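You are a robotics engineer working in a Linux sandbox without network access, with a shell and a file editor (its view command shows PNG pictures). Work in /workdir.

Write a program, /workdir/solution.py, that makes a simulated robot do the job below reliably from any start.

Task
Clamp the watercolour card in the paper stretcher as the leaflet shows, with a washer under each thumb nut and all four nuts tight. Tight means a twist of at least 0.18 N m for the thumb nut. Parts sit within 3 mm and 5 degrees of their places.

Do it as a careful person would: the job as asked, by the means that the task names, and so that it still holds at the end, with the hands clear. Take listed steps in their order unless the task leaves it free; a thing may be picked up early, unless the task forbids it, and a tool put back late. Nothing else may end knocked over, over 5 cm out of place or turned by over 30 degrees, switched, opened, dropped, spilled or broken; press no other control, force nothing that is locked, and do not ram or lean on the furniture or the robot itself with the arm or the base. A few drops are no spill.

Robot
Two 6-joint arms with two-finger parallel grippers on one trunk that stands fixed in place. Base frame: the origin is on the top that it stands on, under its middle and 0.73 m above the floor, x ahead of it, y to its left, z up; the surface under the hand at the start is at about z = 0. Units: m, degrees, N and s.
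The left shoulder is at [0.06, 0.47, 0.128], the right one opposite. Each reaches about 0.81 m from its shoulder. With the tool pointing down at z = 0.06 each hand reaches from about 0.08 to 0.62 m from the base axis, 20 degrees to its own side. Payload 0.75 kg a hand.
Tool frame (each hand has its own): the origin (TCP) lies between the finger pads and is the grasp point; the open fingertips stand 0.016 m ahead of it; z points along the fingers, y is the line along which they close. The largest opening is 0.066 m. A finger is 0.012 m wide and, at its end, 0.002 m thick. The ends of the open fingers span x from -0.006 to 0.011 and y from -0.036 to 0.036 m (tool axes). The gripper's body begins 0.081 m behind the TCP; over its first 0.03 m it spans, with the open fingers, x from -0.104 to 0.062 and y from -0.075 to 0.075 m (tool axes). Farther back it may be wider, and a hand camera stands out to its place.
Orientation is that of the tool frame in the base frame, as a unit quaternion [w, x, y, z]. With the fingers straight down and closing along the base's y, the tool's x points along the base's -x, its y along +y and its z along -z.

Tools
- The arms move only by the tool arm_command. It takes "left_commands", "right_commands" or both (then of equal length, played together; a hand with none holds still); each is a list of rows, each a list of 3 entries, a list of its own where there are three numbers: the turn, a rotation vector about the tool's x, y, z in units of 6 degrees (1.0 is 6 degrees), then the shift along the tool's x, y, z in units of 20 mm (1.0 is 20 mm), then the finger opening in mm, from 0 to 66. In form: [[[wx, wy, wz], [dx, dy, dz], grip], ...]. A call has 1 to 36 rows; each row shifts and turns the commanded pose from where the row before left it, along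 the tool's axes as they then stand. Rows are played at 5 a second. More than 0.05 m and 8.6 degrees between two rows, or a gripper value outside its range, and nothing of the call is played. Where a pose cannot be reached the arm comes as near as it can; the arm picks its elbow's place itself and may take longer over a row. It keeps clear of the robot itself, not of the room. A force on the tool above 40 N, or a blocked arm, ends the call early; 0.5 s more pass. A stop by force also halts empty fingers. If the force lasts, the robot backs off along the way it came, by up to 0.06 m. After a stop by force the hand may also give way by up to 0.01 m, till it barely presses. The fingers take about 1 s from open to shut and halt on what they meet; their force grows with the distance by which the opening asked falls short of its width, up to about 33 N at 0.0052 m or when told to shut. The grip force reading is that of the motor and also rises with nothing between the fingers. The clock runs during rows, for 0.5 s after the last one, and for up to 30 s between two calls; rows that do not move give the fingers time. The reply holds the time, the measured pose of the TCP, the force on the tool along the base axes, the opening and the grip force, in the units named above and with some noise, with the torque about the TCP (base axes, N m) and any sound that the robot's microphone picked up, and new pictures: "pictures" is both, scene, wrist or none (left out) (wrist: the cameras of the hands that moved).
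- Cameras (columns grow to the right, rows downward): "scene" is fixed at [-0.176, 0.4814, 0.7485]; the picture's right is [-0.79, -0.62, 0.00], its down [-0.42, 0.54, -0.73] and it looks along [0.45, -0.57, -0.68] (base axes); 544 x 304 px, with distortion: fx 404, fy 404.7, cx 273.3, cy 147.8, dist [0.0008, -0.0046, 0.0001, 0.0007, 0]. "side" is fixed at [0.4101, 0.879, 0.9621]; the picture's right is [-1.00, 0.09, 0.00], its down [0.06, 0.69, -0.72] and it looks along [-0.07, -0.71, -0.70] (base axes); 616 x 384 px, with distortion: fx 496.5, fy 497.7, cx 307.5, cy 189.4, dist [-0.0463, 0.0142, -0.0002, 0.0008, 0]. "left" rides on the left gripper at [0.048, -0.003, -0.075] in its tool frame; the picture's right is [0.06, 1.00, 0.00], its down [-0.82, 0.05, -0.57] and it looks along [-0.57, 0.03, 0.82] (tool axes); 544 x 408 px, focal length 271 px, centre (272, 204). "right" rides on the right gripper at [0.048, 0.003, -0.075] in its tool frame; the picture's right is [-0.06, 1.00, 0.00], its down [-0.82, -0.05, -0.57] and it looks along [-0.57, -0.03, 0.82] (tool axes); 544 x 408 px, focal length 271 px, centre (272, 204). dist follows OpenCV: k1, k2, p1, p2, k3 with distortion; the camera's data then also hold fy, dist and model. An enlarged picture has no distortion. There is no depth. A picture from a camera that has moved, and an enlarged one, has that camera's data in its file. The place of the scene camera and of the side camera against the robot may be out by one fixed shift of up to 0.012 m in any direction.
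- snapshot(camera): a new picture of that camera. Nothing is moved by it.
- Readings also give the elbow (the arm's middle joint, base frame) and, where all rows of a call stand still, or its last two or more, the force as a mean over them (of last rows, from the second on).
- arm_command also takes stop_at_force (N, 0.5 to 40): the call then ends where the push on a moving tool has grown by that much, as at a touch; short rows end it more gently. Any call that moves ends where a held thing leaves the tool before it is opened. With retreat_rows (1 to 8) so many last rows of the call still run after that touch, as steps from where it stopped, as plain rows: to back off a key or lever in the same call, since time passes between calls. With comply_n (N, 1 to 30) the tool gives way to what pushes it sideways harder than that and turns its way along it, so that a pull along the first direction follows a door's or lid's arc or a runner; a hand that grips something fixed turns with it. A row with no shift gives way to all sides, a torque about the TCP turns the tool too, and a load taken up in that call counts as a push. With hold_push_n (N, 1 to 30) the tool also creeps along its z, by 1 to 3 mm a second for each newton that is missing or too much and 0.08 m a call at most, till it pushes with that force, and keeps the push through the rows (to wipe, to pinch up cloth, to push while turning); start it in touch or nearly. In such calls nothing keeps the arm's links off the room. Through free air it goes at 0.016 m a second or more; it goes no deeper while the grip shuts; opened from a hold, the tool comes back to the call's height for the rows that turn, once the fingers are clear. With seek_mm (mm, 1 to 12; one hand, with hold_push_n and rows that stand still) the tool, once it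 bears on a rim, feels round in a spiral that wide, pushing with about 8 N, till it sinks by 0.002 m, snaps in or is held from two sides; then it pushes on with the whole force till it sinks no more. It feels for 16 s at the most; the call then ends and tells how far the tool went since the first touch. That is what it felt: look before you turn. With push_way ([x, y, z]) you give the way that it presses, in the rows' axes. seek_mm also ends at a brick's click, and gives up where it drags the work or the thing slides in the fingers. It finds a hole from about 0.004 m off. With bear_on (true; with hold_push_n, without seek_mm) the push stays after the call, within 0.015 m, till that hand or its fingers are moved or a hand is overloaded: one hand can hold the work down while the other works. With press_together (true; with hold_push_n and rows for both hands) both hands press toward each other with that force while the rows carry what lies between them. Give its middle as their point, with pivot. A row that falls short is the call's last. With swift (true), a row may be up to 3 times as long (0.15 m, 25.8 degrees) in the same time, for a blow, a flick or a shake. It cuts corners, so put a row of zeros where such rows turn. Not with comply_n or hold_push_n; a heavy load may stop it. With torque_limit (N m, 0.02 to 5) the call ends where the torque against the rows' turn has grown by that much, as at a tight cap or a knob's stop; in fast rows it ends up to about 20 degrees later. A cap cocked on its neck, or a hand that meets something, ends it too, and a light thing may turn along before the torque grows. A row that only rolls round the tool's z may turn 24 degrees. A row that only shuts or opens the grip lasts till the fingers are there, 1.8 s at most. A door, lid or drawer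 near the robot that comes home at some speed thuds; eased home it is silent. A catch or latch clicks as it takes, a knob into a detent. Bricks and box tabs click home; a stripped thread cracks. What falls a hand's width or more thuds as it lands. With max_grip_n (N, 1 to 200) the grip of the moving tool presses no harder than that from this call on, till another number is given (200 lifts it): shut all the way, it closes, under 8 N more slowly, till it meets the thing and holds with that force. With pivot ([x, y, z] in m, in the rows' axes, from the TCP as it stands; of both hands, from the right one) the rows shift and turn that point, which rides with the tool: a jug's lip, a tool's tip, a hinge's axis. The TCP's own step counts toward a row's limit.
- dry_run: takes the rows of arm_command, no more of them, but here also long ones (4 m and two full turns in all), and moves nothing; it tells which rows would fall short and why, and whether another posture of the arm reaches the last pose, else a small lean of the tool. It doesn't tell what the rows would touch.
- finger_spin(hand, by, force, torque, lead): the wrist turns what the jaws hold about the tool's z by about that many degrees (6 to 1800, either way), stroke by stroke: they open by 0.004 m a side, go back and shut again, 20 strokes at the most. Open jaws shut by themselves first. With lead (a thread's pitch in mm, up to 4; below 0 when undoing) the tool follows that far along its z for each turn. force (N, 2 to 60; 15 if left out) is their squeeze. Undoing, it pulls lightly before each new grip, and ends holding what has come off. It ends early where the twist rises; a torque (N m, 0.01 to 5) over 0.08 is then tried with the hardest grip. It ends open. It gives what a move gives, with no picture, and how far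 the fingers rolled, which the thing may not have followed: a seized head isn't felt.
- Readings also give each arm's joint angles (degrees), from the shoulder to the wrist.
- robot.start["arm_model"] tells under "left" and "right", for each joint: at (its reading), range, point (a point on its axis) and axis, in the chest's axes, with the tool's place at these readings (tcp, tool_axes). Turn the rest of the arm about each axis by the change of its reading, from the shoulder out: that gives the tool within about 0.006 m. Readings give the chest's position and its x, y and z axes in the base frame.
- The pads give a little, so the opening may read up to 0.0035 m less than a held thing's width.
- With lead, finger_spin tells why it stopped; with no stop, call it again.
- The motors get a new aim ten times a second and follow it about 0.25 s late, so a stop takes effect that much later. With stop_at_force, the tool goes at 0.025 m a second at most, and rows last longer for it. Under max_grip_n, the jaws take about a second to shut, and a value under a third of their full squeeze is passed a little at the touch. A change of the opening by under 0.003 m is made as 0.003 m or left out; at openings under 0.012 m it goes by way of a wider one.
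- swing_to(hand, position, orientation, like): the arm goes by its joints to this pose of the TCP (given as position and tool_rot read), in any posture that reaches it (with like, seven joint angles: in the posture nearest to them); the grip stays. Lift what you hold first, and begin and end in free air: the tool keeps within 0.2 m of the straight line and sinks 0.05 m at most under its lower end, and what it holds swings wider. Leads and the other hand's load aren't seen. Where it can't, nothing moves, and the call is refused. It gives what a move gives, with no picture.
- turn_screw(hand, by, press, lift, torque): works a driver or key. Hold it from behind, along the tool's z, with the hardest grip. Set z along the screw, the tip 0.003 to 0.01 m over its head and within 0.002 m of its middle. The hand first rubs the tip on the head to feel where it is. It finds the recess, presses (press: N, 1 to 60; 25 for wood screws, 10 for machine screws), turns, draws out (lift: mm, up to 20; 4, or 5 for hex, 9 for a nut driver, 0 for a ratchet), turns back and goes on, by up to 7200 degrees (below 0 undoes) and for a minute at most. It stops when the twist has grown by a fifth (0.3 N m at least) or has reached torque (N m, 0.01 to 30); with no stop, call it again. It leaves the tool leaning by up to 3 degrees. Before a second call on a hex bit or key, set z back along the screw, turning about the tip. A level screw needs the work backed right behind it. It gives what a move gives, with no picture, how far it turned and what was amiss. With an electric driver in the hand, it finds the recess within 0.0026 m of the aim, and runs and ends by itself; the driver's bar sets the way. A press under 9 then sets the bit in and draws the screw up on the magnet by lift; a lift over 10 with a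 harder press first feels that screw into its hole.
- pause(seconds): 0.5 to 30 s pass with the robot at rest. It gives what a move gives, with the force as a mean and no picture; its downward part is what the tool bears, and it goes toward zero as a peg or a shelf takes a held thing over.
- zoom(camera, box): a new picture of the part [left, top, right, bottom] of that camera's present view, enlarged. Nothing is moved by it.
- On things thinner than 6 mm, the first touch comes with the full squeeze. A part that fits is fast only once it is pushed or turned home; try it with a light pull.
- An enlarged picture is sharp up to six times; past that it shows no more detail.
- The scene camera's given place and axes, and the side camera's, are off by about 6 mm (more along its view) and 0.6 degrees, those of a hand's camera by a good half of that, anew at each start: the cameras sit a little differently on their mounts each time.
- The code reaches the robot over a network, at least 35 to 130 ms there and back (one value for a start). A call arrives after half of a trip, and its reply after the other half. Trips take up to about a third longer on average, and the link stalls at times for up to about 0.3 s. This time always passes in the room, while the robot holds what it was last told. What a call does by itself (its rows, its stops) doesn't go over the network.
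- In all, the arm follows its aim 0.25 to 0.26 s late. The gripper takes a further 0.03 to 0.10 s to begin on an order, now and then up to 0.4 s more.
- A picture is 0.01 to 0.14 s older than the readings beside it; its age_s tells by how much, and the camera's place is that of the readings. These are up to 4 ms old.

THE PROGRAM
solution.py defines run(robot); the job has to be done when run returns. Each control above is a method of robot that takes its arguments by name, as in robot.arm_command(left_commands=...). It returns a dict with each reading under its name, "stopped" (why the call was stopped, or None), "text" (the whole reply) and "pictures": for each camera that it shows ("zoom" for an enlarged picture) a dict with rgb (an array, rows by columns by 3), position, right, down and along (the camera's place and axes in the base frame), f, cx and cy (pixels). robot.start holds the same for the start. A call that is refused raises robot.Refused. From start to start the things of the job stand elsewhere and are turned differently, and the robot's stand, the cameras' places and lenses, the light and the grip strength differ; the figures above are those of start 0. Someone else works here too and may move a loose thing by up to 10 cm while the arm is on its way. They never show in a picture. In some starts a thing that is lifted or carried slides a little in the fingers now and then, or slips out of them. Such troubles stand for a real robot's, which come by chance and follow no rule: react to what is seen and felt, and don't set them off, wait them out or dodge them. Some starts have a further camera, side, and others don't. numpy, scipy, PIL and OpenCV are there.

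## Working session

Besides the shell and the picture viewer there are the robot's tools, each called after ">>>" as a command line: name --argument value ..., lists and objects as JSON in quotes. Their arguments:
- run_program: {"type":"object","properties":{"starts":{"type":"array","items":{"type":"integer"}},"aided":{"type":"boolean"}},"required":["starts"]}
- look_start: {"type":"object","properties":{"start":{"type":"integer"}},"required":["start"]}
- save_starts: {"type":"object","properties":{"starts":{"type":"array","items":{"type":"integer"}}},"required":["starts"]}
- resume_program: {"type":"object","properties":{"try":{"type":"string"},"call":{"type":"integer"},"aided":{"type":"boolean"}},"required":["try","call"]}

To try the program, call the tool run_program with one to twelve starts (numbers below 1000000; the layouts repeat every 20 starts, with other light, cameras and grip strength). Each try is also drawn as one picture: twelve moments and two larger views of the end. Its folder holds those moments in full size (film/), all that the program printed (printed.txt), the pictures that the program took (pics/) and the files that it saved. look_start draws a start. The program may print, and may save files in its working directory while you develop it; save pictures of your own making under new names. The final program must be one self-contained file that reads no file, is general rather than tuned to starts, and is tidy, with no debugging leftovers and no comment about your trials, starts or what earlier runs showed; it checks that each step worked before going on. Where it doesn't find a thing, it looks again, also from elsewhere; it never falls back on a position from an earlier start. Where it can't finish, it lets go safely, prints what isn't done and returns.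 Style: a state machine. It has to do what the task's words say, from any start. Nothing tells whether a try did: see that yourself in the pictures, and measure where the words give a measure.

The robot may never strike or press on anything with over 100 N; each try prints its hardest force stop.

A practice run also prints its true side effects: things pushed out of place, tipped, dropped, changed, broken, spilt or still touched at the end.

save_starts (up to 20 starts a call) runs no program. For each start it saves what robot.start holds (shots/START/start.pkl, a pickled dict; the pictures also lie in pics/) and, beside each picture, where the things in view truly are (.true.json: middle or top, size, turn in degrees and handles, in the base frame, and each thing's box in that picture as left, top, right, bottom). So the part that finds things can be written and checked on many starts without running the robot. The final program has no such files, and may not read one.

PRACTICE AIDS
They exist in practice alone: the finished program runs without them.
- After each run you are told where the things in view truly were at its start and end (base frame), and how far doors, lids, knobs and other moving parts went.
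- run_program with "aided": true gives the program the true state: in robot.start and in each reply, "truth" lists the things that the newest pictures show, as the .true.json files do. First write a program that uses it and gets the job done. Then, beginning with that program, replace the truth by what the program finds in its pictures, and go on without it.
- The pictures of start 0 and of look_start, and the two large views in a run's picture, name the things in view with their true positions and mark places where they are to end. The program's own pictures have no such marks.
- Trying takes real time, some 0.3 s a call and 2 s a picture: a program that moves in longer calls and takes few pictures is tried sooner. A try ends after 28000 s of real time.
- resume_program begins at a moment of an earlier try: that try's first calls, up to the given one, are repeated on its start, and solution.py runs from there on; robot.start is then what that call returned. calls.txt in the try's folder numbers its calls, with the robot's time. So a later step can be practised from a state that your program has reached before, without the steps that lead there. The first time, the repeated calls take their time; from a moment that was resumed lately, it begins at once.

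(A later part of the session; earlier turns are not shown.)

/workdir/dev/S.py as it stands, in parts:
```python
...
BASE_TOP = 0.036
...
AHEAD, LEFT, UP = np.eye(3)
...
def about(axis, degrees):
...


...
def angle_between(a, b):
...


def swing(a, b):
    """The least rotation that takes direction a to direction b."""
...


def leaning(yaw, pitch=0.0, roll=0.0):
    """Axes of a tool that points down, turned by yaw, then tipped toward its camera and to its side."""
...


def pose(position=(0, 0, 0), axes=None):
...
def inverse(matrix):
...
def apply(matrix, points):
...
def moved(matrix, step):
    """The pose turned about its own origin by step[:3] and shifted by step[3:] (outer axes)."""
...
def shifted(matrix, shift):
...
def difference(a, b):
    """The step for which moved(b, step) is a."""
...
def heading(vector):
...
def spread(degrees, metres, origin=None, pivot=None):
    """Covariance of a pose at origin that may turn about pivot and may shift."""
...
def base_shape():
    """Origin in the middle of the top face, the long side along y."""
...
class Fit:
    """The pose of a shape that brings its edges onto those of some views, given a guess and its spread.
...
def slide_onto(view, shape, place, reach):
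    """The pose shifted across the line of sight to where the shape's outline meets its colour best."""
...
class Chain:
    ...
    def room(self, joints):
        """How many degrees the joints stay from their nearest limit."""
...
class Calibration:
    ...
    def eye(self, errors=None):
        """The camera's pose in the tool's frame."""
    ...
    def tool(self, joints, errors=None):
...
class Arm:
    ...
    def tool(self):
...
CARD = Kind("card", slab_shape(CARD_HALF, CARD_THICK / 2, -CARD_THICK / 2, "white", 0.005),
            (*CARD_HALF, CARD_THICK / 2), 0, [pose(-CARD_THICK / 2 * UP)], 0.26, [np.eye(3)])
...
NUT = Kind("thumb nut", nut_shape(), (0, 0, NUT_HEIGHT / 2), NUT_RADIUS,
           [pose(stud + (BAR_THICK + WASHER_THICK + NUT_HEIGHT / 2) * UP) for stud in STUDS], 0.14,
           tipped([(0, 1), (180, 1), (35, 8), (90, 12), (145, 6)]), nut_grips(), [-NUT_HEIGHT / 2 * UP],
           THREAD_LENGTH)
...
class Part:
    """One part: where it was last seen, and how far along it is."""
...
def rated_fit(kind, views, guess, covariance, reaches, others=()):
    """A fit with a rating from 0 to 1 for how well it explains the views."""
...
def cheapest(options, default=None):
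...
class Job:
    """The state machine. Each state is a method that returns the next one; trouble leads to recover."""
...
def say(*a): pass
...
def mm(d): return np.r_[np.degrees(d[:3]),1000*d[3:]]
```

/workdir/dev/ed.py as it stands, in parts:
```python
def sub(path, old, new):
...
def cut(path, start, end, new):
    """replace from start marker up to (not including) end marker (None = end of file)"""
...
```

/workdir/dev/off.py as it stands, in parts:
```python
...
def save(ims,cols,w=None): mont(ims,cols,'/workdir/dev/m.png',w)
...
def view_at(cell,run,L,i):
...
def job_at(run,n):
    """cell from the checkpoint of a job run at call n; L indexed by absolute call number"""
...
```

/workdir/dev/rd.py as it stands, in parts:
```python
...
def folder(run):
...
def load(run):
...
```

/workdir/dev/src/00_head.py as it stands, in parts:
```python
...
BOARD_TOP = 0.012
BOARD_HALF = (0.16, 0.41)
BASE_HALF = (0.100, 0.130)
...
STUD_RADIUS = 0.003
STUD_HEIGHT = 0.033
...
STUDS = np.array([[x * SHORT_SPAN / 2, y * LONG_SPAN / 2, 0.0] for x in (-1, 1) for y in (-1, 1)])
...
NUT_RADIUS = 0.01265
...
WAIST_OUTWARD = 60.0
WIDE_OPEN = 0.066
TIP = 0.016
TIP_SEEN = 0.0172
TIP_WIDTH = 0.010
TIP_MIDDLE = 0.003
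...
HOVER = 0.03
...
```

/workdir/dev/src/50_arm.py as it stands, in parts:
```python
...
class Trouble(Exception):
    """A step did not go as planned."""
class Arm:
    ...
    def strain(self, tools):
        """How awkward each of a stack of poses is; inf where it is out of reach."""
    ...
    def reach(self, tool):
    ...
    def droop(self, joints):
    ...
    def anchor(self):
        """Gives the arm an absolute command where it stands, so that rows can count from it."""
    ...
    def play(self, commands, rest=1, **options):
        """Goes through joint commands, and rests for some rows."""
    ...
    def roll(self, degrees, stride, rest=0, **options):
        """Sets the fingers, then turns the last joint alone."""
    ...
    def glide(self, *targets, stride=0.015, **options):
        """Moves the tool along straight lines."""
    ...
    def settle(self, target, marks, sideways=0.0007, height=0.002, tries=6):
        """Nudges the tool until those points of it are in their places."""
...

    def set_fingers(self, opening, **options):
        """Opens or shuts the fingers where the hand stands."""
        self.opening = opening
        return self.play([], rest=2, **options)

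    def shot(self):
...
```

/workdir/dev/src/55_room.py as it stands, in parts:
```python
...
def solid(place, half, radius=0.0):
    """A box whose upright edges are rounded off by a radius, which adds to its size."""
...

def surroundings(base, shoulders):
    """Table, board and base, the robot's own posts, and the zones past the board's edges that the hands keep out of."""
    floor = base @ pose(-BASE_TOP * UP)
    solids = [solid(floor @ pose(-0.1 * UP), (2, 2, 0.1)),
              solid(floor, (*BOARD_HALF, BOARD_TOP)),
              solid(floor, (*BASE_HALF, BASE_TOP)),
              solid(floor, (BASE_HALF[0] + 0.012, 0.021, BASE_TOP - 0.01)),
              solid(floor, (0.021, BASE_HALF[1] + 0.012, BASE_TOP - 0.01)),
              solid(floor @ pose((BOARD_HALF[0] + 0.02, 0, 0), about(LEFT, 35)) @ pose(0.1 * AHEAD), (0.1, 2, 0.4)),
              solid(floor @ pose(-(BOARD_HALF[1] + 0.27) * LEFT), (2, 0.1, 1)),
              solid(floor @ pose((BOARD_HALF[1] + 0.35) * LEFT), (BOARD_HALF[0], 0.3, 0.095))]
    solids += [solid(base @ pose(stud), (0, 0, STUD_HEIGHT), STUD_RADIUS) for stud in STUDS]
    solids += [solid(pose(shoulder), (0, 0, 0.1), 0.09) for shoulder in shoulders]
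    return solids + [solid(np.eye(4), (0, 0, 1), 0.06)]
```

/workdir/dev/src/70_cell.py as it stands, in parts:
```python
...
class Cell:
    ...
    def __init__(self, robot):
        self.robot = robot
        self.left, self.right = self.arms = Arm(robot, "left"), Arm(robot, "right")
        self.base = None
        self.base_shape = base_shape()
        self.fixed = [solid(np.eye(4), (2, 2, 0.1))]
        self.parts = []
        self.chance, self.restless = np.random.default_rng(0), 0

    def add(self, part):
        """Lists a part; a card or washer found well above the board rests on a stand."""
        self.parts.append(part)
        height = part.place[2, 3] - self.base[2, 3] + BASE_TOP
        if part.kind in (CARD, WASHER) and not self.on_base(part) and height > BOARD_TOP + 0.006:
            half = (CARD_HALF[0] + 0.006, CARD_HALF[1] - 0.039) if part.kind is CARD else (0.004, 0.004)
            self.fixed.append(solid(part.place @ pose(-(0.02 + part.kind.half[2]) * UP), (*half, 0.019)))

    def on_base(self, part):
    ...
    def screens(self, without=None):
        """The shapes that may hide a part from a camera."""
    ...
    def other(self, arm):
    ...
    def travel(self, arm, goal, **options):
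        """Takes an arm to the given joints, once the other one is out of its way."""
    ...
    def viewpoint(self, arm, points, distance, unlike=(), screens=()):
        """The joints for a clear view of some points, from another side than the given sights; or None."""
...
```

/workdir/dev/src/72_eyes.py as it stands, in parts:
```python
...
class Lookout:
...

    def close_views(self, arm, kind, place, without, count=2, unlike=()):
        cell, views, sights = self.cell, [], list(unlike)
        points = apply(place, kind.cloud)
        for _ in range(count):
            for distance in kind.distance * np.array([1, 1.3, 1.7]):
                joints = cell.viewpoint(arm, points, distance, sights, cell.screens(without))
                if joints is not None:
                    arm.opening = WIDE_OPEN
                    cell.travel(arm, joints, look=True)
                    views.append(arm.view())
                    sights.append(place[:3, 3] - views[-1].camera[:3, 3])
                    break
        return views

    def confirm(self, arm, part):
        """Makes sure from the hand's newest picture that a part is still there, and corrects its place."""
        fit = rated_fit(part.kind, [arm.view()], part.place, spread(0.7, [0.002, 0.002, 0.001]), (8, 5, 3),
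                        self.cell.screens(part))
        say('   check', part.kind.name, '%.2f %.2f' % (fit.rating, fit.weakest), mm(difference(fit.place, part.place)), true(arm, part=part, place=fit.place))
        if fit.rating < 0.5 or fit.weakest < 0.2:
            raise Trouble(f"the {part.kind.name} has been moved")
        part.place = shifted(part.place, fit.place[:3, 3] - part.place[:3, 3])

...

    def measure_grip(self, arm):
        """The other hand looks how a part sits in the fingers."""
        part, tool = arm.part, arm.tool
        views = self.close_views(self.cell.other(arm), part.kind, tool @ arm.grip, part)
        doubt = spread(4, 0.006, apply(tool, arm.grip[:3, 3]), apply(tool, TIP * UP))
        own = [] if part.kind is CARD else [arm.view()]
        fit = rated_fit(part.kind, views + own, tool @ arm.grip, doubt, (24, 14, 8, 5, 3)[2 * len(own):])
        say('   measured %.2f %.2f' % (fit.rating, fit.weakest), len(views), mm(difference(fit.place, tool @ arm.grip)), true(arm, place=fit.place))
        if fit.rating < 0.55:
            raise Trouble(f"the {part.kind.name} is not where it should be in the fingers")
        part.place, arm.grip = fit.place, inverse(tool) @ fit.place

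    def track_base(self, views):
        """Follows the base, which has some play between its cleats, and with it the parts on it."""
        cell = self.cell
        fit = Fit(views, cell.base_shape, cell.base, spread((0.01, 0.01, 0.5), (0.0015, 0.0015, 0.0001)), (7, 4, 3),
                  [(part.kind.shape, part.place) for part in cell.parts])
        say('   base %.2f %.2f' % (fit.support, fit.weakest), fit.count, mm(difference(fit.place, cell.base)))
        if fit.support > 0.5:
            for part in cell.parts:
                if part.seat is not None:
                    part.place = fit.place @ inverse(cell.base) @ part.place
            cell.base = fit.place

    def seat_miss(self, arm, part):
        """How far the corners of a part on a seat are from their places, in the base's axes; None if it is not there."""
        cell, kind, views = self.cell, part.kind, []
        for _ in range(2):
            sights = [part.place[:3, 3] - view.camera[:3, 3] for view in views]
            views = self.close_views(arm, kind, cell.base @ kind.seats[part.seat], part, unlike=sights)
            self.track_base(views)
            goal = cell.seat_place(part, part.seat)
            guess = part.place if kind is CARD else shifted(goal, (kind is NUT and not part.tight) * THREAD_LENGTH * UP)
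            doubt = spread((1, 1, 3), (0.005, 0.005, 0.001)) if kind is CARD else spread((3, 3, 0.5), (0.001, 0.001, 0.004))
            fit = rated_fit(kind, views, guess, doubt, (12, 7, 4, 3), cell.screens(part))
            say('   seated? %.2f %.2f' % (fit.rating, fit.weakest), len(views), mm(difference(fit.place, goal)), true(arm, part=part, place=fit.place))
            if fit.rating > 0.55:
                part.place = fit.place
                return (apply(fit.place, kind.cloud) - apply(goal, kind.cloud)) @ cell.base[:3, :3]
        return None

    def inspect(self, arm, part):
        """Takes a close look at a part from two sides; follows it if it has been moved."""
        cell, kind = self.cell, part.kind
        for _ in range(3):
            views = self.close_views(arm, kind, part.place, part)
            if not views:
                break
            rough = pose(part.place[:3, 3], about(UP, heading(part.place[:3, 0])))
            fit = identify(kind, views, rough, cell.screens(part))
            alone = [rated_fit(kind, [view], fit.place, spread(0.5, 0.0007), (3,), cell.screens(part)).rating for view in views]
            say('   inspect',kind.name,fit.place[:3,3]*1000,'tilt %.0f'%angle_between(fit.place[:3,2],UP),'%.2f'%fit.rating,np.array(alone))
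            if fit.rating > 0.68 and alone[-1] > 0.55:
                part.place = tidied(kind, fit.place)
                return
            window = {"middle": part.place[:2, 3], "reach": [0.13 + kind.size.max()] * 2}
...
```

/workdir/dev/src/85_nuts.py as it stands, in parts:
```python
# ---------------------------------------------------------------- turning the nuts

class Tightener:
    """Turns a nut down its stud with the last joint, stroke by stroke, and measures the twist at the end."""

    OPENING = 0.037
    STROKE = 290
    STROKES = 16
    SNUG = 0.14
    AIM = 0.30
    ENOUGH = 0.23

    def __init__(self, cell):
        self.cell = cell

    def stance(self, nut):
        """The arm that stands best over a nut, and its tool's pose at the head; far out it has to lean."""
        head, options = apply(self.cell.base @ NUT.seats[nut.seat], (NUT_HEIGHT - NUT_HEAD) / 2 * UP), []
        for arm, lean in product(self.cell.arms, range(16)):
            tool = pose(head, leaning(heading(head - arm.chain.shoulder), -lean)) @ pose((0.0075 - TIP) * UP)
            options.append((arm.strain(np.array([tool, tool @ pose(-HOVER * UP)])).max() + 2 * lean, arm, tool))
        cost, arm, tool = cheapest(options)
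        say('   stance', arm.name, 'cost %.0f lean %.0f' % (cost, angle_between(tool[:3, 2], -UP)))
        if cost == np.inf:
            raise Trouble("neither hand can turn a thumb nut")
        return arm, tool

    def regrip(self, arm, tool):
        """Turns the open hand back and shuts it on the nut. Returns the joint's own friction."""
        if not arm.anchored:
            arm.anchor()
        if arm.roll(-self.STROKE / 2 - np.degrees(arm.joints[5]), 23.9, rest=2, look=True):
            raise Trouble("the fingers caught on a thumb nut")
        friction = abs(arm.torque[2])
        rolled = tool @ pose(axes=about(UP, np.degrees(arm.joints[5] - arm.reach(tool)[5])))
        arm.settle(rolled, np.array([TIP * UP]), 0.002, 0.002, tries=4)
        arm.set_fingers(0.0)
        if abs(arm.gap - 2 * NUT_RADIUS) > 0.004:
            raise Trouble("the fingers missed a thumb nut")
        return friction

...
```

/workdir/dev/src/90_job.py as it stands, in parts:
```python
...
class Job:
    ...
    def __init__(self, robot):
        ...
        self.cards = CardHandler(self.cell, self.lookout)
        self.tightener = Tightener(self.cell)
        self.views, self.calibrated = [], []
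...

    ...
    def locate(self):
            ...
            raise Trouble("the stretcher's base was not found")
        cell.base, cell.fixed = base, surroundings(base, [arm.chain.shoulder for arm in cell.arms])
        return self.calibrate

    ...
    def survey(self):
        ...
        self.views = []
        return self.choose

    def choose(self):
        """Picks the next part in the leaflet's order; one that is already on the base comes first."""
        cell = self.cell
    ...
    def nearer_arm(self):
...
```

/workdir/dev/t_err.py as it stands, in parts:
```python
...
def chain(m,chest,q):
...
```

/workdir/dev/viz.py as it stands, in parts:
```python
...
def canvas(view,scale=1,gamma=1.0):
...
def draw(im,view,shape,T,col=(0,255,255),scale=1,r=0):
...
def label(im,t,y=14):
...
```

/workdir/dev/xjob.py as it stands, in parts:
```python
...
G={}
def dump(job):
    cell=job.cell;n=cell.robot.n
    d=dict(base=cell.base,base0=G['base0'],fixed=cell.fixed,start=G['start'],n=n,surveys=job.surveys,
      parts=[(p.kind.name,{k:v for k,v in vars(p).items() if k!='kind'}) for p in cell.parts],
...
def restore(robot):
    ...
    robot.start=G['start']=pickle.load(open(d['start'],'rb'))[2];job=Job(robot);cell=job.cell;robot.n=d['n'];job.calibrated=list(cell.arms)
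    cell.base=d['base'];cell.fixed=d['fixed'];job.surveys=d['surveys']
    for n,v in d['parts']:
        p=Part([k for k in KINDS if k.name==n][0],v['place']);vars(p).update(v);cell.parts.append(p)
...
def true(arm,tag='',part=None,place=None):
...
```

```bash
cd /workdir && cat dev/src/82_card.py; cat dev/ed.py; cat dev/viz.py dev/t_pics.py
```

```text
# ---------------------------------------------------------------- the card

class CardGrip:
    """A pinch on one of the card's short edges, and the hand's poses on the way into it and out of it.

    The hand is too bulky to lie level, so the lower finger first scoops the edge up till the card
    slopes as the hand does. The card is laid down the other way round: far edge first.
    """

    OPENING = 0.03
    BITE = 0.016
    STEEP = 46
    SLOPE = 18

    def __init__(self, end, offset, skew, side):
        self.edge = pose(axes=about(UP, end)) @ pose((offset, -CARD_HALF[1], -CARD_THICK / 2))
        self.axes = about(UP, skew) @ np.array([-side * AHEAD, side * UP, LEFT]).T
        self.side = side
        self.place = inverse(self.tool(np.eye(4), 0, (0, self.BITE, 0), CARD_THICK))
        self.cost = 200 * abs(offset) + 0.1 * abs(skew)

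    def tool(self, card, pitch, tip, opening=OPENING):
        """The hand pitched down against the card, with its lower fingertip at a point counted from the edge."""
        return (card @ self.edge @ pose(tip, about(AHEAD, -pitch) @ self.axes)
                @ pose((-TIP_MIDDLE, self.side * opening / 2, -TIP)))

    def tilted(self, card, slope, span):
        """The card with the held edge raised about a line that far from it."""
        hinge = card @ self.edge @ pose(span * LEFT)
        return hinge @ pose(axes=about(AHEAD, -slope)) @ inverse(hinge) @ card

    def bearing(self, card, slope, span, pitch):
        """The hand pitched so far from level, with the tilted card's edge on its lower pad."""
        return self.tool(self.tilted(card, slope, span), pitch - slope, about(AHEAD, slope - pitch) @ (self.BITE * LEFT))

    def way_in(self, card):
        return [self.tool(card, self.STEEP, (0, inward, height))
                for inward, height in ((-0.007, 0.03), (-0.007, -0.012), (0.011, -0.012))]

    def scoop(self, card):
        return [self.bearing(card, slope, 0.165, pitch)
                for slope, pitch in ((0, self.STEEP), (8, 36), (self.SLOPE - 1, self.SLOPE))]

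    def way_out(self, card):
        span = 2 * CARD_HALF[1]
        return [self.bearing(card, self.SLOPE, span, self.SLOPE), self.bearing(card, 10, span, 38),
                self.tool(card, 58, (0, 0.005, 0.004)), self.tool(card, 58, (0, -0.012, 0.004)),
                self.tool(card, 58, (0, -0.014, 0.04))]


class CardHandler:
    """Takes the card off its rails, lays it on the base and nudges it home."""

    SPREAD = 0.05
    CREEP = 0.002

    def __init__(self, cell, lookout):
        self.cell, self.lookout = cell, lookout

    def strain(self, arm, tools, solids):
        """How awkward some poses of the open hand are; inf if it cannot take them all."""
        strain = arm.strain(np.array(tools)).max()
        points, pads = hand_cloud(CardGrip.OPENING)
        room = min(clearance(solids, apply(tool, points), pads) for tool in tools) if strain < np.inf else 0
        return strain + 12 * ramp(room, 0.005, 0) if room > 0 else np.inf

    def plan(self, card):
        cell, best = self.cell, None
        solids = cell.solids(card)
        for arm, *shape in product(cell.arms, (0, 180), np.arange(-0.05, 0.051, 0.01), range(-40, 41, 10), (1, -1)):
            grip = CardGrip(*shape)
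            cost = grip.cost + self.strain(arm, grip.way_in(card.place) + grip.scoop(card.place), solids)
            for twin in CARD.twins if cost < np.inf else ():
                goal = cell.base @ CARD.seats[0] @ twin
                total = cost + self.strain(arm, grip.way_out(goal), solids) + cell.whim()
                if total < (best.cost if best else np.inf):
                    best = Move(total, arm, grip, np.eye(4), goal, 0)
        return best

    def take(self, card, move):
        cell, arm, grip = self.cell, move.arm, move.grip
        arm.opening = grip.OPENING
        cell.travel(arm, arm.reach(grip.way_in(card.place)[0]), look=True, rest=2)
        self.lookout.confirm(arm, card)
        above, before, under = grip.way_in(card.place)
        tips = np.array([TIP * UP])
        arm.settle(above, tips, 0.002)
        arm.glide(before, look=True)
        arm.settle(before, tips, 0.002, 0.0015, tries=3)
        say('   before', mm(difference(arm.tool, before)), arm.force)
        self.lookout.confirm(arm, card)
        arm.glide(under, stride=0.006, look=True)
        say('   under', mm(difference(arm.tool, under)), arm.force)
        arm.glide(*grip.scoop(card.place), stride=0.008, look=True)
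        say('   scooped', mm(difference(arm.tool, grip.scoop(card.place)[-1])), arm.force)
        arm.set_fingers(0.0, look=True)
        say('   shut gap %.1f' % (1000 * arm.gap))
        if arm.gap > 0.005:
            raise Trouble("the fingers missed the card")
        arm.part, arm.grip, arm.width = card, grip.place, CARD_THICK
        arm.glide(shifted(arm.tool, 0.06 * UP), look=True)

    def lay(self, move, measure=True):
        cell, arm, grip = self.cell, move.arm, move.grip
        sloping = grip.tilted(move.goal, grip.SLOPE, 2 * CARD_HALF[1])
        sloping = shifted(sloping, -self.CREEP * (move.goal @ grip.edge)[:3, 1])
        cell.travel(arm, arm.reach(shifted(sloping, 0.05 * UP) @ inverse(arm.grip)), look=True)
        if measure:
            self.lookout.measure_grip(arm)
        card, over = arm.part, shifted(sloping, 0.008 * UP) @ inverse(arm.grip)
        arm.glide(shifted(over, 0.03 * UP), look=True)
        arm.settle(shifted(over, 0.03 * UP), apply(arm.grip, CARD.cloud), 0.0015, 0.004)
        arm.glide(over, look=True)
        arm.settle(over, apply(arm.grip, CARD.cloud), 0.001, 0.003)
        say('   over', mm(difference(arm.tool, over)), arm.force)
        arm.glide(shifted(over, -0.006 * UP), stride=0.004, free=False, look=True)
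        say('   down', mm(difference(arm.tool, shifted(over, -0.006 * UP))), arm.force)
        slid = inverse(move.goal) @ sloping @ inverse(arm.grip) @ grip.place @ inverse(sloping) @ move.goal
        slid = slid[:3, 3] - self.CREEP * grip.edge[:3, 1]
        arm.part, card.place = None, move.goal
        arm.set_fingers(grip.OPENING, look=True)
        for tool in grip.way_out(move.goal @ pose(slid * (1, 1, 0))):
            arm.glide(tool, stride=0.008, free=False, look=True)
            say('   out', mm(difference(arm.tool, tool)), arm.force)

    def nudge(self, card):
        """Lays the open fingertips on the card and drags it to the middle of the recess."""
        cell, tips = self.cell, np.array([(0, side * self.SPREAD / 2, TIP) for side in (-1, 1)])
        goal = cell.seat_place(card, 0)
        touches = [pose(card.place[:3, 3] + CARD_THICK / 2 * UP, leaning(yaw)) @ pose((-TIP_MIDDLE, 0, -TIP))
                   for yaw in range(0, 360, 30)]
        _, arm, touch = cheapest((arm.strain(touch), arm, touch) for arm in cell.arms for touch in touches)
        arm.opening = self.SPREAD
        cell.travel(arm, arm.reach(shifted(touch, HOVER * UP)))
        arm.glide(shifted(touch, 0.004 * UP), look=True)
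        arm.settle(shifted(touch, 0.004 * UP), tips, 0.003)
        arm.glide(shifted(touch, -0.005 * UP), stride=0.004, free=False, look=True)
        shift = goal[:3, 3] - card.place[:3, 3]
        home = moved(arm.tool, np.r_[0, 0, difference(goal, card.place)[2], shift[:2], -0.004])
        say('   touch', mm(difference(arm.tool, touch)), arm.force)
        arm.glide(home, stride=0.003, free=False, look=True)
        arm.settle(home, tips, 0.0008, 0.01, tries=4)
        say('   dragged', mm(difference(arm.tool, home)), arm.force)
        arm.glide(shifted(arm.tool, HOVER * UP), rest=0)
        card.place = goal


def sub(path, old, new):
    path='/workdir/dev/src/'+path if not path.startswith('/') else path
    s=open(path).read()
    assert s.count(old)==1,(path,old,s.count(old))
    open(path,'w').write(s.replace(old,new))
def cut(path, start, end, new):
    """replace from start marker up to (not including) end marker (None = end of file)"""
    path='/workdir/dev/src/'+path if not path.startswith('/') else path
    s=open(path).read()
    assert s.count(start)==1,(path,start,s.count(start))
    i=s.index(start);j=len(s) if end is None else s.index(end,i+1)
    open(path,'w').write(s[:i]+new+s[j:])
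import cv2,numpy as np,S
def canvas(view,scale=1,gamma=1.0):
    im=np.clip(view.image[...,::-1],0,255)
    im=(255*(im/255)**gamma).astype(np.uint8)
    if scale!=1: im=cv2.resize(im,None,fx=scale,fy=scale,interpolation=cv2.INTER_CUBIC)
    return np.ascontiguousarray(im)
def draw(im,view,shape,T,col=(0,255,255),scale=1,r=0):
    pts=shape.edges(S.apply(S.inverse(T),view.camera[:3,3]))[0]
    dots(im,view,S.apply(T,pts),col,scale,r)
def dots(im,view,P,col=(0,255,255),scale=1,r=0):
    for u in view.project(np.atleast_2d(P)):
        if np.abs(u).max()<3000:
            u=(u+0.5)*scale-0.5
            cv2.circle(im,(int(round(u[0])),int(round(u[1]))),r,col,-1)
def label(im,t,y=14):
    cv2.putText(im,t,(3,y),0,0.45,(0,0,0),3);cv2.putText(im,t,(3,y),0,0.45,(255,255,255),1)
"""t_pics.py run n0 [crop] calls..."""
from off import *
run=sys.argv[1];L=load(run);n0=int(sys.argv[2]);ims=[];a=sys.argv[3:];crop=a[0]=='crop';a=a[crop:]
for i in map(int,a):
    o=with_rgb(run,i-n0,L[i-n0][2])
    for c,p in (o.get('pictures') or {}).items():
        im=np.ascontiguousarray(p['rgb'][...,::-1])
        if crop: im=cv2.resize(im[50:250,152:392],None,fx=2,fy=2,interpolation=cv2.INTER_CUBIC)
        label(im,f'{i} {c}');ims.append(im)
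    print(i,L[i-n0][0],o['stopped'],'gap',o.get('left_finger_gap'),o.get('right_finger_gap'))
save(ims,min(len(ims),3 if len(ims)<10 else 4),400 if len(ims)<10 else 320)
```

```bash
cd /workdir/dev && python3 build.py --lib && cat > t_nut.py <<'EOF'
from off import *
run='023_start6';L=[None]*345+load(run);cell=job_at(run,634)
d=pickle.load(open(glob.glob(folder(run)+'/ck_634*')[0],'rb'))
W=d['base0']@inverse(pose([0.36,truth.yb(6),BASE_TOP]))
ims=[]
for i in range(348,656):
    name,k,o=L[i];h='left' if 'left_commands' in k else 'right'
    if name!='arm_command' or not o.get('pictures') or abs(o[h+'_finger_gap']-.037)>.0015 or o[h+'_position'][2]>.085 or abs(o[h+'_joint angles'][-1])<140: continue
    a,v=view_at(cell,run,L,i)
    T=min([t for t in o['truth'] if t['name']=='thumb nut'],key=lambda t:np.linalg.norm(apply(W,t['centre'])-a.tool[:3,3]))
    tp=apply(W,T['centre'])
    guess=pose(a.tool[:3,3]-.009*UP)
    t0=time.time()
    f=rated_fit(NUT,[v],guess,spread(0.5,[.003,.003,.003]),(18,10,5,3))
    print(i,h,'%.2f %.2f %.2f'%(f.rating,f.support,f.weakest),'err',1000*(f.place[:3,3]-tp),'in tool',1000*apply(inverse(a.tool),f.place[:3,3]),'sd',1000*np.sqrt(np.diag(f.covariance))[3:],'%.2f'%(time.time()-t0))
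    if i>550 and len(ims)<12:
        im=canvas(v,2);draw(im,v,NUT.shape,f.place,scale=2);im=im[120:520,320:780].copy();label(im,str(i));ims.append(im)
save(ims,4,320)
EOF
python3 t_nut.py
```

```text
350 right 0.86 0.87 0.72 err [0.12 0.3  0.96] in tool [-0.72  1.62  2.26] sd [0.18 0.09 0.24] 0.03
351 right 0.86 0.87 0.72 err [0.17 0.69 1.21] in tool [-0.55  0.67  4.71] sd [0.18 0.09 0.26] 0.03
355 right 0.87 0.89 0.76 err [ 0.79 -0.04  1.06] in tool [ 1.03 -0.47  5.83] sd [0.17 0.08 0.24] 0.03
359 right 0.85 0.85 0.67 err [0.41 0.56 1.51] in tool [ 0.12 -0.99  6.47] sd [0.19 0.09 0.27] 0.04
363 right 0.86 0.86 0.69 err [0.53 0.45 1.83] in tool [-0.09 -0.52  7.58] sd [0.19 0.08 0.27] 0.06
367 right 0.88 0.90 0.77 err [0.31 0.27 0.81] in tool [ 0.03 -0.06  8.73] sd [0.17 0.08 0.26] 0.05
371 right 0.86 0.88 0.75 err [ 0.35 -0.15  0.91] in tool [-0.16 -0.47  9.8 ] sd [0.18 0.09 0.27] 0.05
375 right 0.85 0.86 0.71 err [0.47 0.04 1.58] in tool [-0.28  0.18 10.28] sd [0.2  0.09 0.3 ] 0.07
379 right 0.84 0.87 0.71 err [0.67 0.96 1.76] in tool [ 0.5  -0.53 11.09] sd [0.19 0.09 0.29] 0.06
384 right 0.85 0.87 0.73 err [0.38 0.11 0.86] in tool [ 1.38 -0.39 11.95] sd [0.18 0.09 0.28] 0.08
385 right 0.85 0.87 0.72 err [ 0.4  -0.13  0.82] in tool [-1.67 -0.11 12.45] sd [0.19 0.09 0.29] 0.04
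394 right 0.84 0.86 0.67 err [0.45 0.18 1.28] in tool [-4.82 -2.   12.45] sd [0.21 0.09 0.3 ] 0.03
395 right 0.84 0.85 0.67 err [0.38 0.26 1.21] in tool [-2.12  0.51 11.6 ] sd [0.2  0.09 0.3 ] 0.04
404 right 0.85 0.87 0.73 err [0.32 0.05 1.03] in tool [-0.48 -0.02 10.54] sd [0.2  0.09 0.29] 0.03
444 left 0.90 0.90 0.84 err [-0.16  0.8   0.59] in tool [-0.2  -1.72 -0.04] sd [0.07 0.19 0.24] 0.04
445 left 0.88 0.88 0.80 err [-0.12  0.66  0.48] in tool [ 0.79 -0.89  0.12] sd [0.07 0.18 0.24] 0.05
446 left 0.91 0.92 0.87 err [-0.19  0.71  0.46] in tool [-1.73 -0.8   1.49] sd [0.07 0.19 0.25] 0.03
447 left 0.90 0.90 0.84 err [0.28 1.13 0.77] in tool [-0.14 -1.67  2.62] sd [0.07 0.19 0.25] 0.03
451 left 0.91 0.92 0.85 err [-0.22 -0.15  0.61] in tool [-0.26  1.45  4.9 ] sd [0.07 0.18 0.26] 0.03
455 left 0.91 0.91 0.86 err [-0.35  0.01  1.09] in tool [0.24 1.77 4.87] sd [0.08 0.18 0.26] 0.03
456 left 0.90 0.91 0.84 err [-0.42 -0.11  1.03] in tool [-0.36  1.19  4.98] sd [0.08 0.19 0.26] 0.03
460 left 0.89 0.89 0.82 err [-1.31  1.19  1.3 ] in tool [-2.2   0.61  4.93] sd [0.08 0.2  0.27] 0.03
461 left 0.91 0.91 0.86 err [-0.68  0.58  1.14] in tool [-0.79  0.27  6.04] sd [0.08 0.2  0.27] 0.03
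465 left 0.90 0.90 0.82 err [-0.7   0.16  0.36] in tool [-2.67  1.01  7.78] sd [0.08 0.2  0.28] 0.03
469 left 0.90 0.90 0.83 err [-0.47  0.07  0.65] in tool [-5.89 -0.16  9.66] sd [0.08 0.22 0.3 ] 0.03
478 left 0.90 0.90 0.82 err [-0.74  0.71  0.98] in tool [ 1.91 -1.59  5.78] sd [0.07 0.19 0.27] 0.03
479 left 0.91 0.91 0.82 err [-0.57  0.51  0.83] in tool [ 2.02 -1.45  8.74] sd [0.07 0.19 0.28] 0.03
480 left 0.92 0.92 0.84 err [-0.65  0.7   0.68] in tool [ 1.85  0.44 10.42] sd [0.08 0.18 0.28] 0.03
484 left 0.91 0.91 0.86 err [-0.4   0.63  0.88] in tool [-0.46  1.49 10.28] sd [0.08 0.2  0.3 ] 0.04
488 left 0.91 0.93 0.89 err [ 0.56 -0.3   0.97] in tool [ 0.5   1.49 11.23] sd [0.08 0.19 0.29] 0.03
489 left 0.91 0.92 0.86 err [-0.48  0.48  1.28] in tool [-0.66  0.66 11.13] sd [0.08 0.2  0.3 ] 0.04
494 left 0.88 0.88 0.81 err [-0.57  0.08  0.7 ] in tool [ 1.11  2.52 12.48] sd [0.08 0.19 0.31] 0.03
495 left 0.90 0.91 0.84 err [-0.73 -0.13  0.55] in tool [ 1.56  1.11 11.42] sd [0.08 0.19 0.3 ] 0.03
555 left 0.91 0.93 0.88 err [-0.5   0.37  0.92] in tool [0.68 0.68 2.55] sd [0.07 0.18 0.25] 0.03
559 left 0.91 0.93 0.87 err [-0.44  0.31  0.98] in tool [ 0.28 -1.41  1.73] sd [0.07 0.18 0.25] 0.03
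560 left 0.91 0.92 0.87 err [-0.58  0.29  1.19] in tool [ 0.99 -1.27  3.27] sd [0.07 0.18 0.25] 0.03
561 left 0.91 0.92 0.87 err [-0.24  0.44  1.28] in tool [-1.3  0.5  5.2] sd [0.07 0.19 0.27] 0.05
565 left 0.91 0.93 0.89 err [-0.34  0.51  1.41] in tool [-1.38  2.98  8.13] sd [0.07 0.19 0.28] 0.04
566 left 0.90 0.92 0.87 err [-0.06  0.59  1.33] in tool [-0.2   1.5   7.32] sd [0.07 0.19 0.27] 0.04
570 left 0.90 0.91 0.84 err [-0.1   0.32  0.7 ] in tool [-1.36  0.65  7.01] sd [0.08 0.2  0.28] 0.04
574 left 0.90 0.90 0.83 err [-0.09  0.09  0.99] in tool [-0.96  0.4   7.1 ] sd [0.08 0.2  0.28] 0.04
578 left 0.90 0.90 0.84 err [-0.31 -0.13  1.21] in tool [0.   0.38 7.07] sd [0.08 0.2  0.28] 0.04
582 left 0.91 0.94 0.91 err [-0.32 -0.06  1.17] in tool [-0.28 -0.33  7.6 ] sd [0.07 0.19 0.27] 0.04
586 left 0.90 0.92 0.89 err [-0.22 -0.18  1.6 ] in tool [-0.98  0.11  8.28] sd [0.08 0.19 0.28] 0.04
591 left 0.89 0.91 0.86 err [-0.25  0.7   1.25] in tool [2.26 0.37 8.16] sd [0.07 0.19 0.28] 0.04
592 left 0.89 0.90 0.86 err [-0.27  0.67  1.36] in tool [0.7  0.16 8.72] sd [0.07 0.19 0.28] 0.04
637 right 0.89 0.89 0.85 err [ 0.16 -0.59  0.58] in tool [-0.35 -1.15  1.02] sd [0.17 0.06 0.22] 0.03
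638 right 0.90 0.90 0.83 err [ 0.21 -0.48  1.2 ] in tool [ 0.56 -1.36  3.15] sd [0.17 0.07 0.23] 0.04
642 right 0.87 0.85 0.75 err [ 0.41 -0.63  1.19] in tool [0.3  0.81 6.76] sd [0.19 0.07 0.27] 0.03
643 right 0.88 0.86 0.73 err [ 0.61 -0.43  0.99] in tool [ 2.49 -0.15  2.57] sd [0.17 0.07 0.24] 0.08
647 right 0.90 0.91 0.85 err [-0.14 -0.72  0.95] in tool [0.08 0.91 1.98] sd [0.16 0.07 0.22] 0.03
648 right 0.90 0.91 0.84 err [-0.19 -0.44  1.03] in tool [-0.18  0.17  3.64] sd [0.17 0.07 0.23] 0.04
652 right 0.40 0.16 0.10 err [ 2.3   1.96 -1.83] in tool [-4.07  1.47  9.42] sd [0.51 0.2  0.81] 0.04
```

```bash
cd /workdir/dev && python3 t_pics.py 023_start6 345 647 648 652 656 657 659
```

```text
647 arm_command None gap 0.0659 0.037
648 arm_command None gap 0.0659 0.037
652 arm_command None gap 0.0659 0.0367
656 arm_command None gap 0.0659 0.0657
657 arm_command None gap 0.0659 0.0657
659 arm_command None gap 0.0659 0.0657
```

View /workdir/dev/m.png

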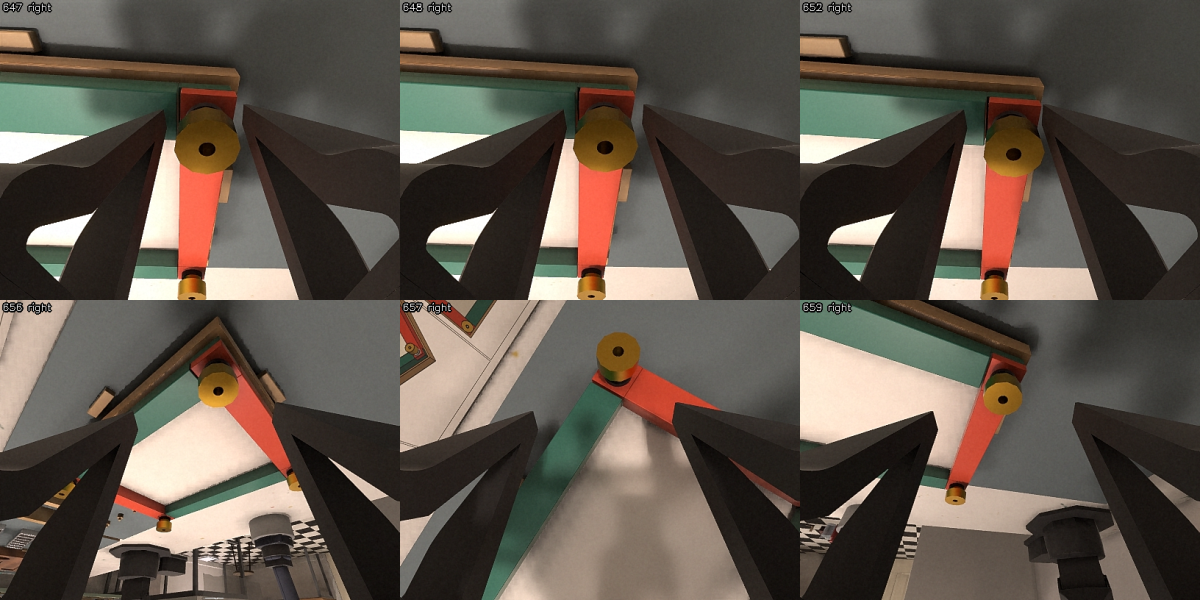

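```bash
cd /workdir/dev && cat > /tmp/e1.py <<'EOF'
import sys; sys.path.insert(0,'/workdir/dev')
from ed import *
open('/workdir/dev/src/85_nuts.py','w').write('''# ---------------------------------------------------------------- turning the nuts

class Tightener:
    """Turns a nut down its stud with the last joint, stroke by stroke, and measures the twist at the end.

    That joint's axis passes close to one edge of the pads, where they squeeze a nut out. So the
    hand is centred by sight for each stroke, and for the last pull the nut is taken in mid-pad.
    """

    OPENING = 0.037
    DEPTH = 0.011
    STROKE = 290
    STROKES = 18
    SQUEEZE = 18
    SNUG = 0.12
    AIM = 0.30
    ENOUGH = 0.24

    def __init__(self, cell, lookout):
        self.cell, self.lookout = cell, lookout

    def around(self, nut, axes, offset=0.0):
        """The tool's pose with these axes that has the nut between the fingers."""
        return pose(nut.place[:3, 3], axes) @ pose((-offset, 0, -self.DEPTH))

    def stance(self, nut):
        """The arm that stands best over a nut, and its tool's pose there; far out it has to lean."""
        options = []
        for arm, lean in product(self.cell.arms, range(16)):
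            tool = self.around(nut, leaning(heading(nut.place[:3, 3] - arm.chain.shoulder), -lean))
            options.append((arm.strain(np.array([tool, tool @ pose(-HOVER * UP)])).max() + 2 * lean, arm, tool))
        cost, arm, tool = cheapest(options)
        say('   stance', arm.name, 'cost %.0f lean %.0f' % (cost, angle_between(tool[:3, 2], -UP)))
        if cost == np.inf:
            raise Trouble("neither hand can turn a thumb nut")
        return arm, tool

    def centre(self, arm, nut, axis, offset, play):
        """Looks where the nut is, and brings the open hand round it."""
        self.lookout.follow_nut(arm, nut)
        tool = self.around(nut, swing(arm.tool[:3, 2], axis) @ arm.tool[:3, :3], offset)
        arm.settle(tool, np.array([self.DEPTH * UP]), play, 2 * play)
        say('      centred', 1000 * apply(inverse(arm.tool), nut.place[:3, 3]), arm.force, arm.robot.n)

    def regrip(self, arm, nut, axis, offset, squeeze):
        """Turns the open hand back and shuts it on the nut. Returns the joint's own friction."""
        if not arm.anchored:
            arm.anchor()
        self.centre(arm, nut, axis, 0.0, 0.003)
        if arm.roll(-self.STROKE / 2 - np.degrees(arm.joints[5]), 23.9, rest=2, look=True):
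            raise Trouble("the fingers caught on a thumb nut")
        friction = abs(arm.torque[2])
        self.centre(arm, nut, axis, offset, 0.0011)
        arm.relax(-0.002 * UP)
        arm.set_fingers(0.0, squeeze)
        if abs(arm.gap - 2 * NUT_RADIUS) > 0.004:
            raise Trouble("the fingers missed a thumb nut")
        return friction

    def pull(self, arm, friction):
        """Turns on in short steps till the twist is reached, or the pads slip. Returns the twist."""
        start, twists = arm.tool[:3, 3], [0.0]
        for step in range(20):
            stopped = arm.roll(4, 4, rest=3)
            twists.append(arm.torque[2] - friction)
            twist, slip = sorted(twists)[-2], np.linalg.norm(arm.tool[:3, 3] - start)
            if stopped or twist > self.AIM or slip > 0.0035 or (step > 10 and twist < self.SNUG):
                break
        say('   pull', np.array(twists), 'friction %.2f' % friction, 1000 * (arm.tool[:3, 3] - start), 'gap %.1f' % (1000 * arm.gap), true(arm, part=Part(NUT, None), place=arm.tool))
        return twist

    def tighten(self, nut):
        arm, tool = self.stance(nut)
        arm.opening = self.OPENING
        self.cell.travel(arm, arm.reach(tool @ pose(-HOVER * UP)), look=True, rest=2)
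        self.lookout.follow_nut(arm, nut)
        arm.glide(self.around(nut, tool[:3, :3]), look=True, rest=2)
        frictions, snug = [], False
        for _ in range(self.STROKES):
            if snug:
                frictions.append(self.regrip(arm, nut, tool[:3, 2], TIP_MIDDLE, FULL_SQUEEZE))
                twist = self.pull(arm, np.median(frictions))
                nut.tight, snug = twist > self.ENOUGH, twist > self.SNUG
            else:
                frictions.append(self.regrip(arm, nut, tool[:3, 2], 0.0013, self.SQUEEZE))
                snug = bool(arm.roll(self.STROKE, 12, torque_limit=self.SNUG))
                say('   stroke', (arm.reply['stopped'] or '')[:60], 'gap %.1f' % (1000 * arm.gap), arm.force, '%.2f %.2f' % (arm.torque[2], frictions[-1]), true(arm, part=nut, place=arm.tool))
            nut.turned = True
            arm.set_fingers(self.OPENING, look=True)
            if nut.tight:
                arm.glide(arm.tool @ pose(-HOVER * UP), rest=0)
                return
        raise Trouble("a thumb nut does not get tight")


''')
sub('00_head.py','WIDE_OPEN = 0.066\n','WIDE_OPEN = 0.066\nFULL_SQUEEZE = 200\n')
sub('50_arm.py','''    def set_fingers(self, opening, **options):
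        """Opens or shuts the fingers where the hand stands."""
        self.opening = opening
        return self.play([], rest=2, **options)
''','''    def relax(self, lean):
        """Puts the commands in the middle of the dead bands, where the joints do not creep, but for a slight lean."""
        self.way = np.zeros(6)
        self.play([self.reach(shifted(self.tool, lean)) + self.droop(self.joints)], rest=0)

    def set_fingers(self, opening, squeeze=FULL_SQUEEZE, **options):
        """Opens or shuts the fingers where the hand stands."""
        self.opening = opening
        return self.play([], rest=2, max_grip_n=squeeze, **options)
''')
cut('55_room.py','def surroundings',None,'''def surroundings(base, shoulders):
    """Table, board and cleats, the robot's own posts, and the zones past the board's edges that the hands keep out of."""
    floor = base @ pose(-BASE_TOP * UP)
    return [solid(floor @ pose(-0.1 * UP), (2, 2, 0.1)),
            solid(floor, (*BOARD_HALF, BOARD_TOP)),
            solid(floor, (BASE_HALF[0] + 0.012, 0.021, BASE_TOP - 0.01)),
            solid(floor, (0.021, BASE_HALF[1] + 0.012, BASE_TOP - 0.01)),
            solid(floor @ pose((BOARD_HALF[0] + 0.02, 0, 0), about(LEFT, 35)) @ pose(0.1 * AHEAD), (0.1, 2, 0.4)),
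            solid(floor @ pose(-(BOARD_HALF[1] + 0.27) * LEFT), (2, 0.1, 1)),
            solid(floor @ pose((BOARD_HALF[1] + 0.35) * LEFT), (BOARD_HALF[0], 0.3, 0.095)),
            solid(np.eye(4), (0, 0, 1), 0.06),
            *(solid(pose(shoulder), (0, 0, 0.1), 0.09) for shoulder in shoulders)]


def base_solids(base):
    return [solid(base @ pose(-BASE_TOP * UP), (*BASE_HALF, BASE_TOP)),
            *(solid(base @ pose(stud), (0, 0, STUD_HEIGHT), STUD_RADIUS) for stud in STUDS)]


''')
sub('70_cell.py','''        self.fixed = [solid(np.eye(4), (2, 2, 0.1))]
''','''        self.room = self.fixed = [solid(np.eye(4), (2, 2, 0.1))]
''')
sub('70_cell.py','''    def add(self, part):''','''    def place_base(self, base):
        """Takes note of where the base stands, and with it the parts that are seated on it."""
        for part in self.parts:
            if part.seat is not None:
                part.place = base @ inverse(self.base) @ part.place
        self.base, self.fixed = base, self.room + base_solids(base)

    def add(self, part):''')
sub('70_cell.py','''            self.fixed.append(solid(part.place @ pose(-(0.02 + part.kind.half[2]) * UP), (*half, 0.019)))
''','''            self.room.append(solid(part.place @ pose(-(0.02 + part.kind.half[2]) * UP), (*half, 0.019)))
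            self.place_base(self.base)
''')
sub('72_eyes.py','''        if fit.support > 0.5:
            for part in cell.parts:
                if part.seat is not None:
                    part.place = fit.place @ inverse(cell.base) @ part.place
            cell.base = fit.place
''','''        if fit.support > 0.5:
            cell.place_base(fit.place)

    def refind_base(self, arm):
        """Looks at the whole base from two sides, in case it has been pushed out of its cleats."""
        cell = self.cell
        views = self.views_of(arm, apply(cell.base, cell.base_shape.points[::4]), 0.3)
        doubt, fits = spread((0.01, 0.01, 3), (0.01, 0.01, 0.0001)), []
        for step in [np.zeros(6), *cell.chance.multivariate_normal(np.zeros(6), doubt, 15)]:
            place = moved(cell.base, step)
            for reaches in ((12, 7), (4, 3)):
                load = [(part.kind.shape, place @ inverse(cell.base) @ part.place) for part in cell.parts if part.seat is not None]
                fit = Fit(views, cell.base_shape, place, doubt, reaches, load)
                place = fit.place
            fits.append(fit)
        fit = max(fits, key=lambda fit: fit.support + fit.weakest)
        say('   refound base %.2f %.2f' % (fit.support, fit.weakest), fit.count, mm(difference(fit.place, cell.base)), np.array([f.support for f in fits]))
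        if fit.support > 0.55 and fit.weakest > 0.3:
            cell.place_base(fit.place)

    def follow_nut(self, arm, nut):
        """Finds a nut on its stud in the hand's newest picture; the base may have given way."""
        view = arm.view()
        fit = max((rated_fit(NUT, [view], guess, spread(0.5, 0.003), (14, 8, 4, 3))
                   for guess in (nut.place, slide_onto(view, NUT.shape, nut.place, 30))), key=lambda fit: fit.rating)
        say('      nut %.2f' % fit.rating, 1000 * apply(inverse(arm.tool), fit.place[:3, 3]), true(arm, part=nut, place=fit.place))
        if fit.rating < 0.6:
            raise Trouble("a thumb nut is not between the fingers")
        nut.place = shifted(nut.place, fit.place[:3, 3] - nut.place[:3, 3])
''')
cut('72_eyes.py','    def close_views','    def confirm','''    def views_of(self, arm, points, distance, screens=(), unlike=()):
        """Views of some points from two sides, as far as the arm can get them."""
        views, sights = [], list(unlike)
        for _ in range(2):
            options = (self.cell.viewpoint(arm, points, distance * factor, sights, screens) for factor in (1, 1.3, 1.7))
            joints = next((joints for joints in options if joints is not None), None)
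            if joints is not None:
                arm.opening = WIDE_OPEN
                self.cell.travel(arm, joints, look=True)
                views.append(arm.view())
                sights.append(points.mean(0) - views[-1].camera[:3, 3])
        return views

    def close_views(self, arm, part, place, unlike=()):
        return self.views_of(arm, apply(place, part.kind.cloud), part.kind.distance, self.cell.screens(part), unlike)

''')
sub('72_eyes.py','self.close_views(self.cell.other(arm), part.kind, tool @ arm.grip, part)','self.close_views(self.cell.other(arm), part, tool @ arm.grip)')
sub('72_eyes.py','self.close_views(arm, kind, cell.base @ kind.seats[part.seat], part, unlike=sights)','self.close_views(arm, part, cell.base @ kind.seats[part.seat], sights)')
sub('72_eyes.py','self.close_views(arm, kind, part.place, part)','self.close_views(arm, part, part.place)')
cut('72_eyes.py','    def measure_grip','    def track_base','''    def measure_card(self, arm):
        """The other hand looks how the card sits in the fingers."""
        card, tool = arm.part, arm.tool
        views = self.close_views(self.cell.other(arm), card, tool @ arm.grip)
        doubt = spread(4, 0.006, apply(tool, arm.grip[:3, 3]), apply(tool, TIP * UP))
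        fit = rated_fit(CARD, views, tool @ arm.grip, doubt, (24, 14, 8, 5, 3))
        say('   measured %.2f %.2f' % (fit.rating, fit.weakest), len(views), mm(difference(fit.place, tool @ arm.grip)), true(arm, place=fit.place))
        if fit.rating < 0.55:
            raise Trouble("the card is not where it should be in the fingers")
        card.place, arm.grip = fit.place, inverse(tool) @ fit.place

''')
sub('82_card.py','measure_grip','measure_card')
sub('90_job.py','Tightener(self.cell)','Tightener(self.cell, self.lookout)')
sub('90_job.py','''        cell.base, cell.fixed = base, surroundings(base, [arm.chain.shoulder for arm in cell.arms])
''','''        cell.room = surroundings(base, [arm.chain.shoulder for arm in cell.arms])
        cell.place_base(base)
''')
sub('90_job.py','''            return self.choose
        self.cell.restless = 8 * self.setbacks
        return None if self.setbacks > self.SURVEYS else self.calibrate if self.calibrated else self.locate
''','''            return self.relocate if self.part and self.cell.on_base(self.part) else self.choose
        self.cell.restless = 8 * self.setbacks
        return None if self.setbacks > self.SURVEYS else self.calibrate if self.calibrated else self.locate

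    def relocate(self):
        self.lookout.refind_base(self.nearer_arm())
        return self.choose
''')
sub('/workdir/dev/xjob.py',"fixed=cell.fixed,","fixed=cell.fixed,room=cell.room,")
sub('/workdir/dev/xjob.py',"cell.fixed=d['fixed'];","cell.fixed=d['fixed'];cell.room=d.get('room',d['fixed']);")
sub('/workdir/dev/off.py',"cell.fixed=d['fixed']\n","cell.fixed=d['fixed'];cell.room=d.get('room',d['fixed'])\n")
EOF
python3 /tmp/e1.py && grep -n "fixed\[" src/*.py; python3 build.py xjob.py && echo ok; ls ../runs/023_start6/ck*; cat truth.py | head -30
```

```text
src/80_hands.py:69:        _, twin = self.planner.hold(arm, kind, goal, Grip(arm.grip, arm.width), self.cell.fixed[:1], rise=rise)
ok
../runs/023_start6/ck_345_783.1.pkl
../runs/023_start6/ck_347_787.5.pkl
../runs/023_start6/ck_420_980.9.pkl
../runs/023_start6/ck_441_1021.8.pkl
../runs/023_start6/ck_473_1106.0.pkl
../runs/023_start6/ck_475_1111.6.pkl
../runs/023_start6/ck_516_1205.5.pkl
../runs/023_start6/ck_552_1270.8.pkl
../runs/023_start6/ck_602_1417.7.pkl
../runs/023_start6/ck_634_1495.4.pkl
../runs/023_start6/ck_655_1557.1.pkl
../runs/023_start6/ck_659_1573.5.pkl
../runs/023_start6/ck_663_1592.0.pkl
../runs/023_start6/ck_667_1606.0.pkl
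../runs/023_start6/ck_672_1623.3.pkl
../runs/023_start6/ck_677_1646.7.pkl
../runs/023_start6/ck_682_1668.9.pkl
../runs/023_start6/ck_686_1686.4.pkl
../runs/023_start6/ck_749_1848.4.pkl
import json,glob,os,re
def layout(i):
    out={}
    for f in glob.glob(f'/workdir/shots/{i%20}/pics/*.true.json'):
        for t in json.load(open(f))['things']: out[(t['name'],tuple(t['centre']))]=t
    return list(out.values())
def yb(i): return round([t for t in layout(i) if t['name']=='watercolour card'][0]['centre'][1]-0.28,4)
def start_number(): return int(re.search(r'start(\d+)',os.getcwd()).group(1))
```

```bash
cd /workdir && cat > dev/x10.py <<'EOF'
# quick test: one nut, then the wide search for the base
_choose=Job.choose
def choose(self):
    if any(p.tight for p in self.cell.parts):
        if G.get('re'): return None
        G['re']=1;self.cell.place_base(moved(self.cell.base,np.r_[0,0,.06,.011,-.008,0]));return self.relocate
    return _choose(self)
Job.choose=choose
LIMIT[0]=600
EOF
python3 dev/build.py dev/xjob.py dev/x10.py
```

```text
(no output)
```

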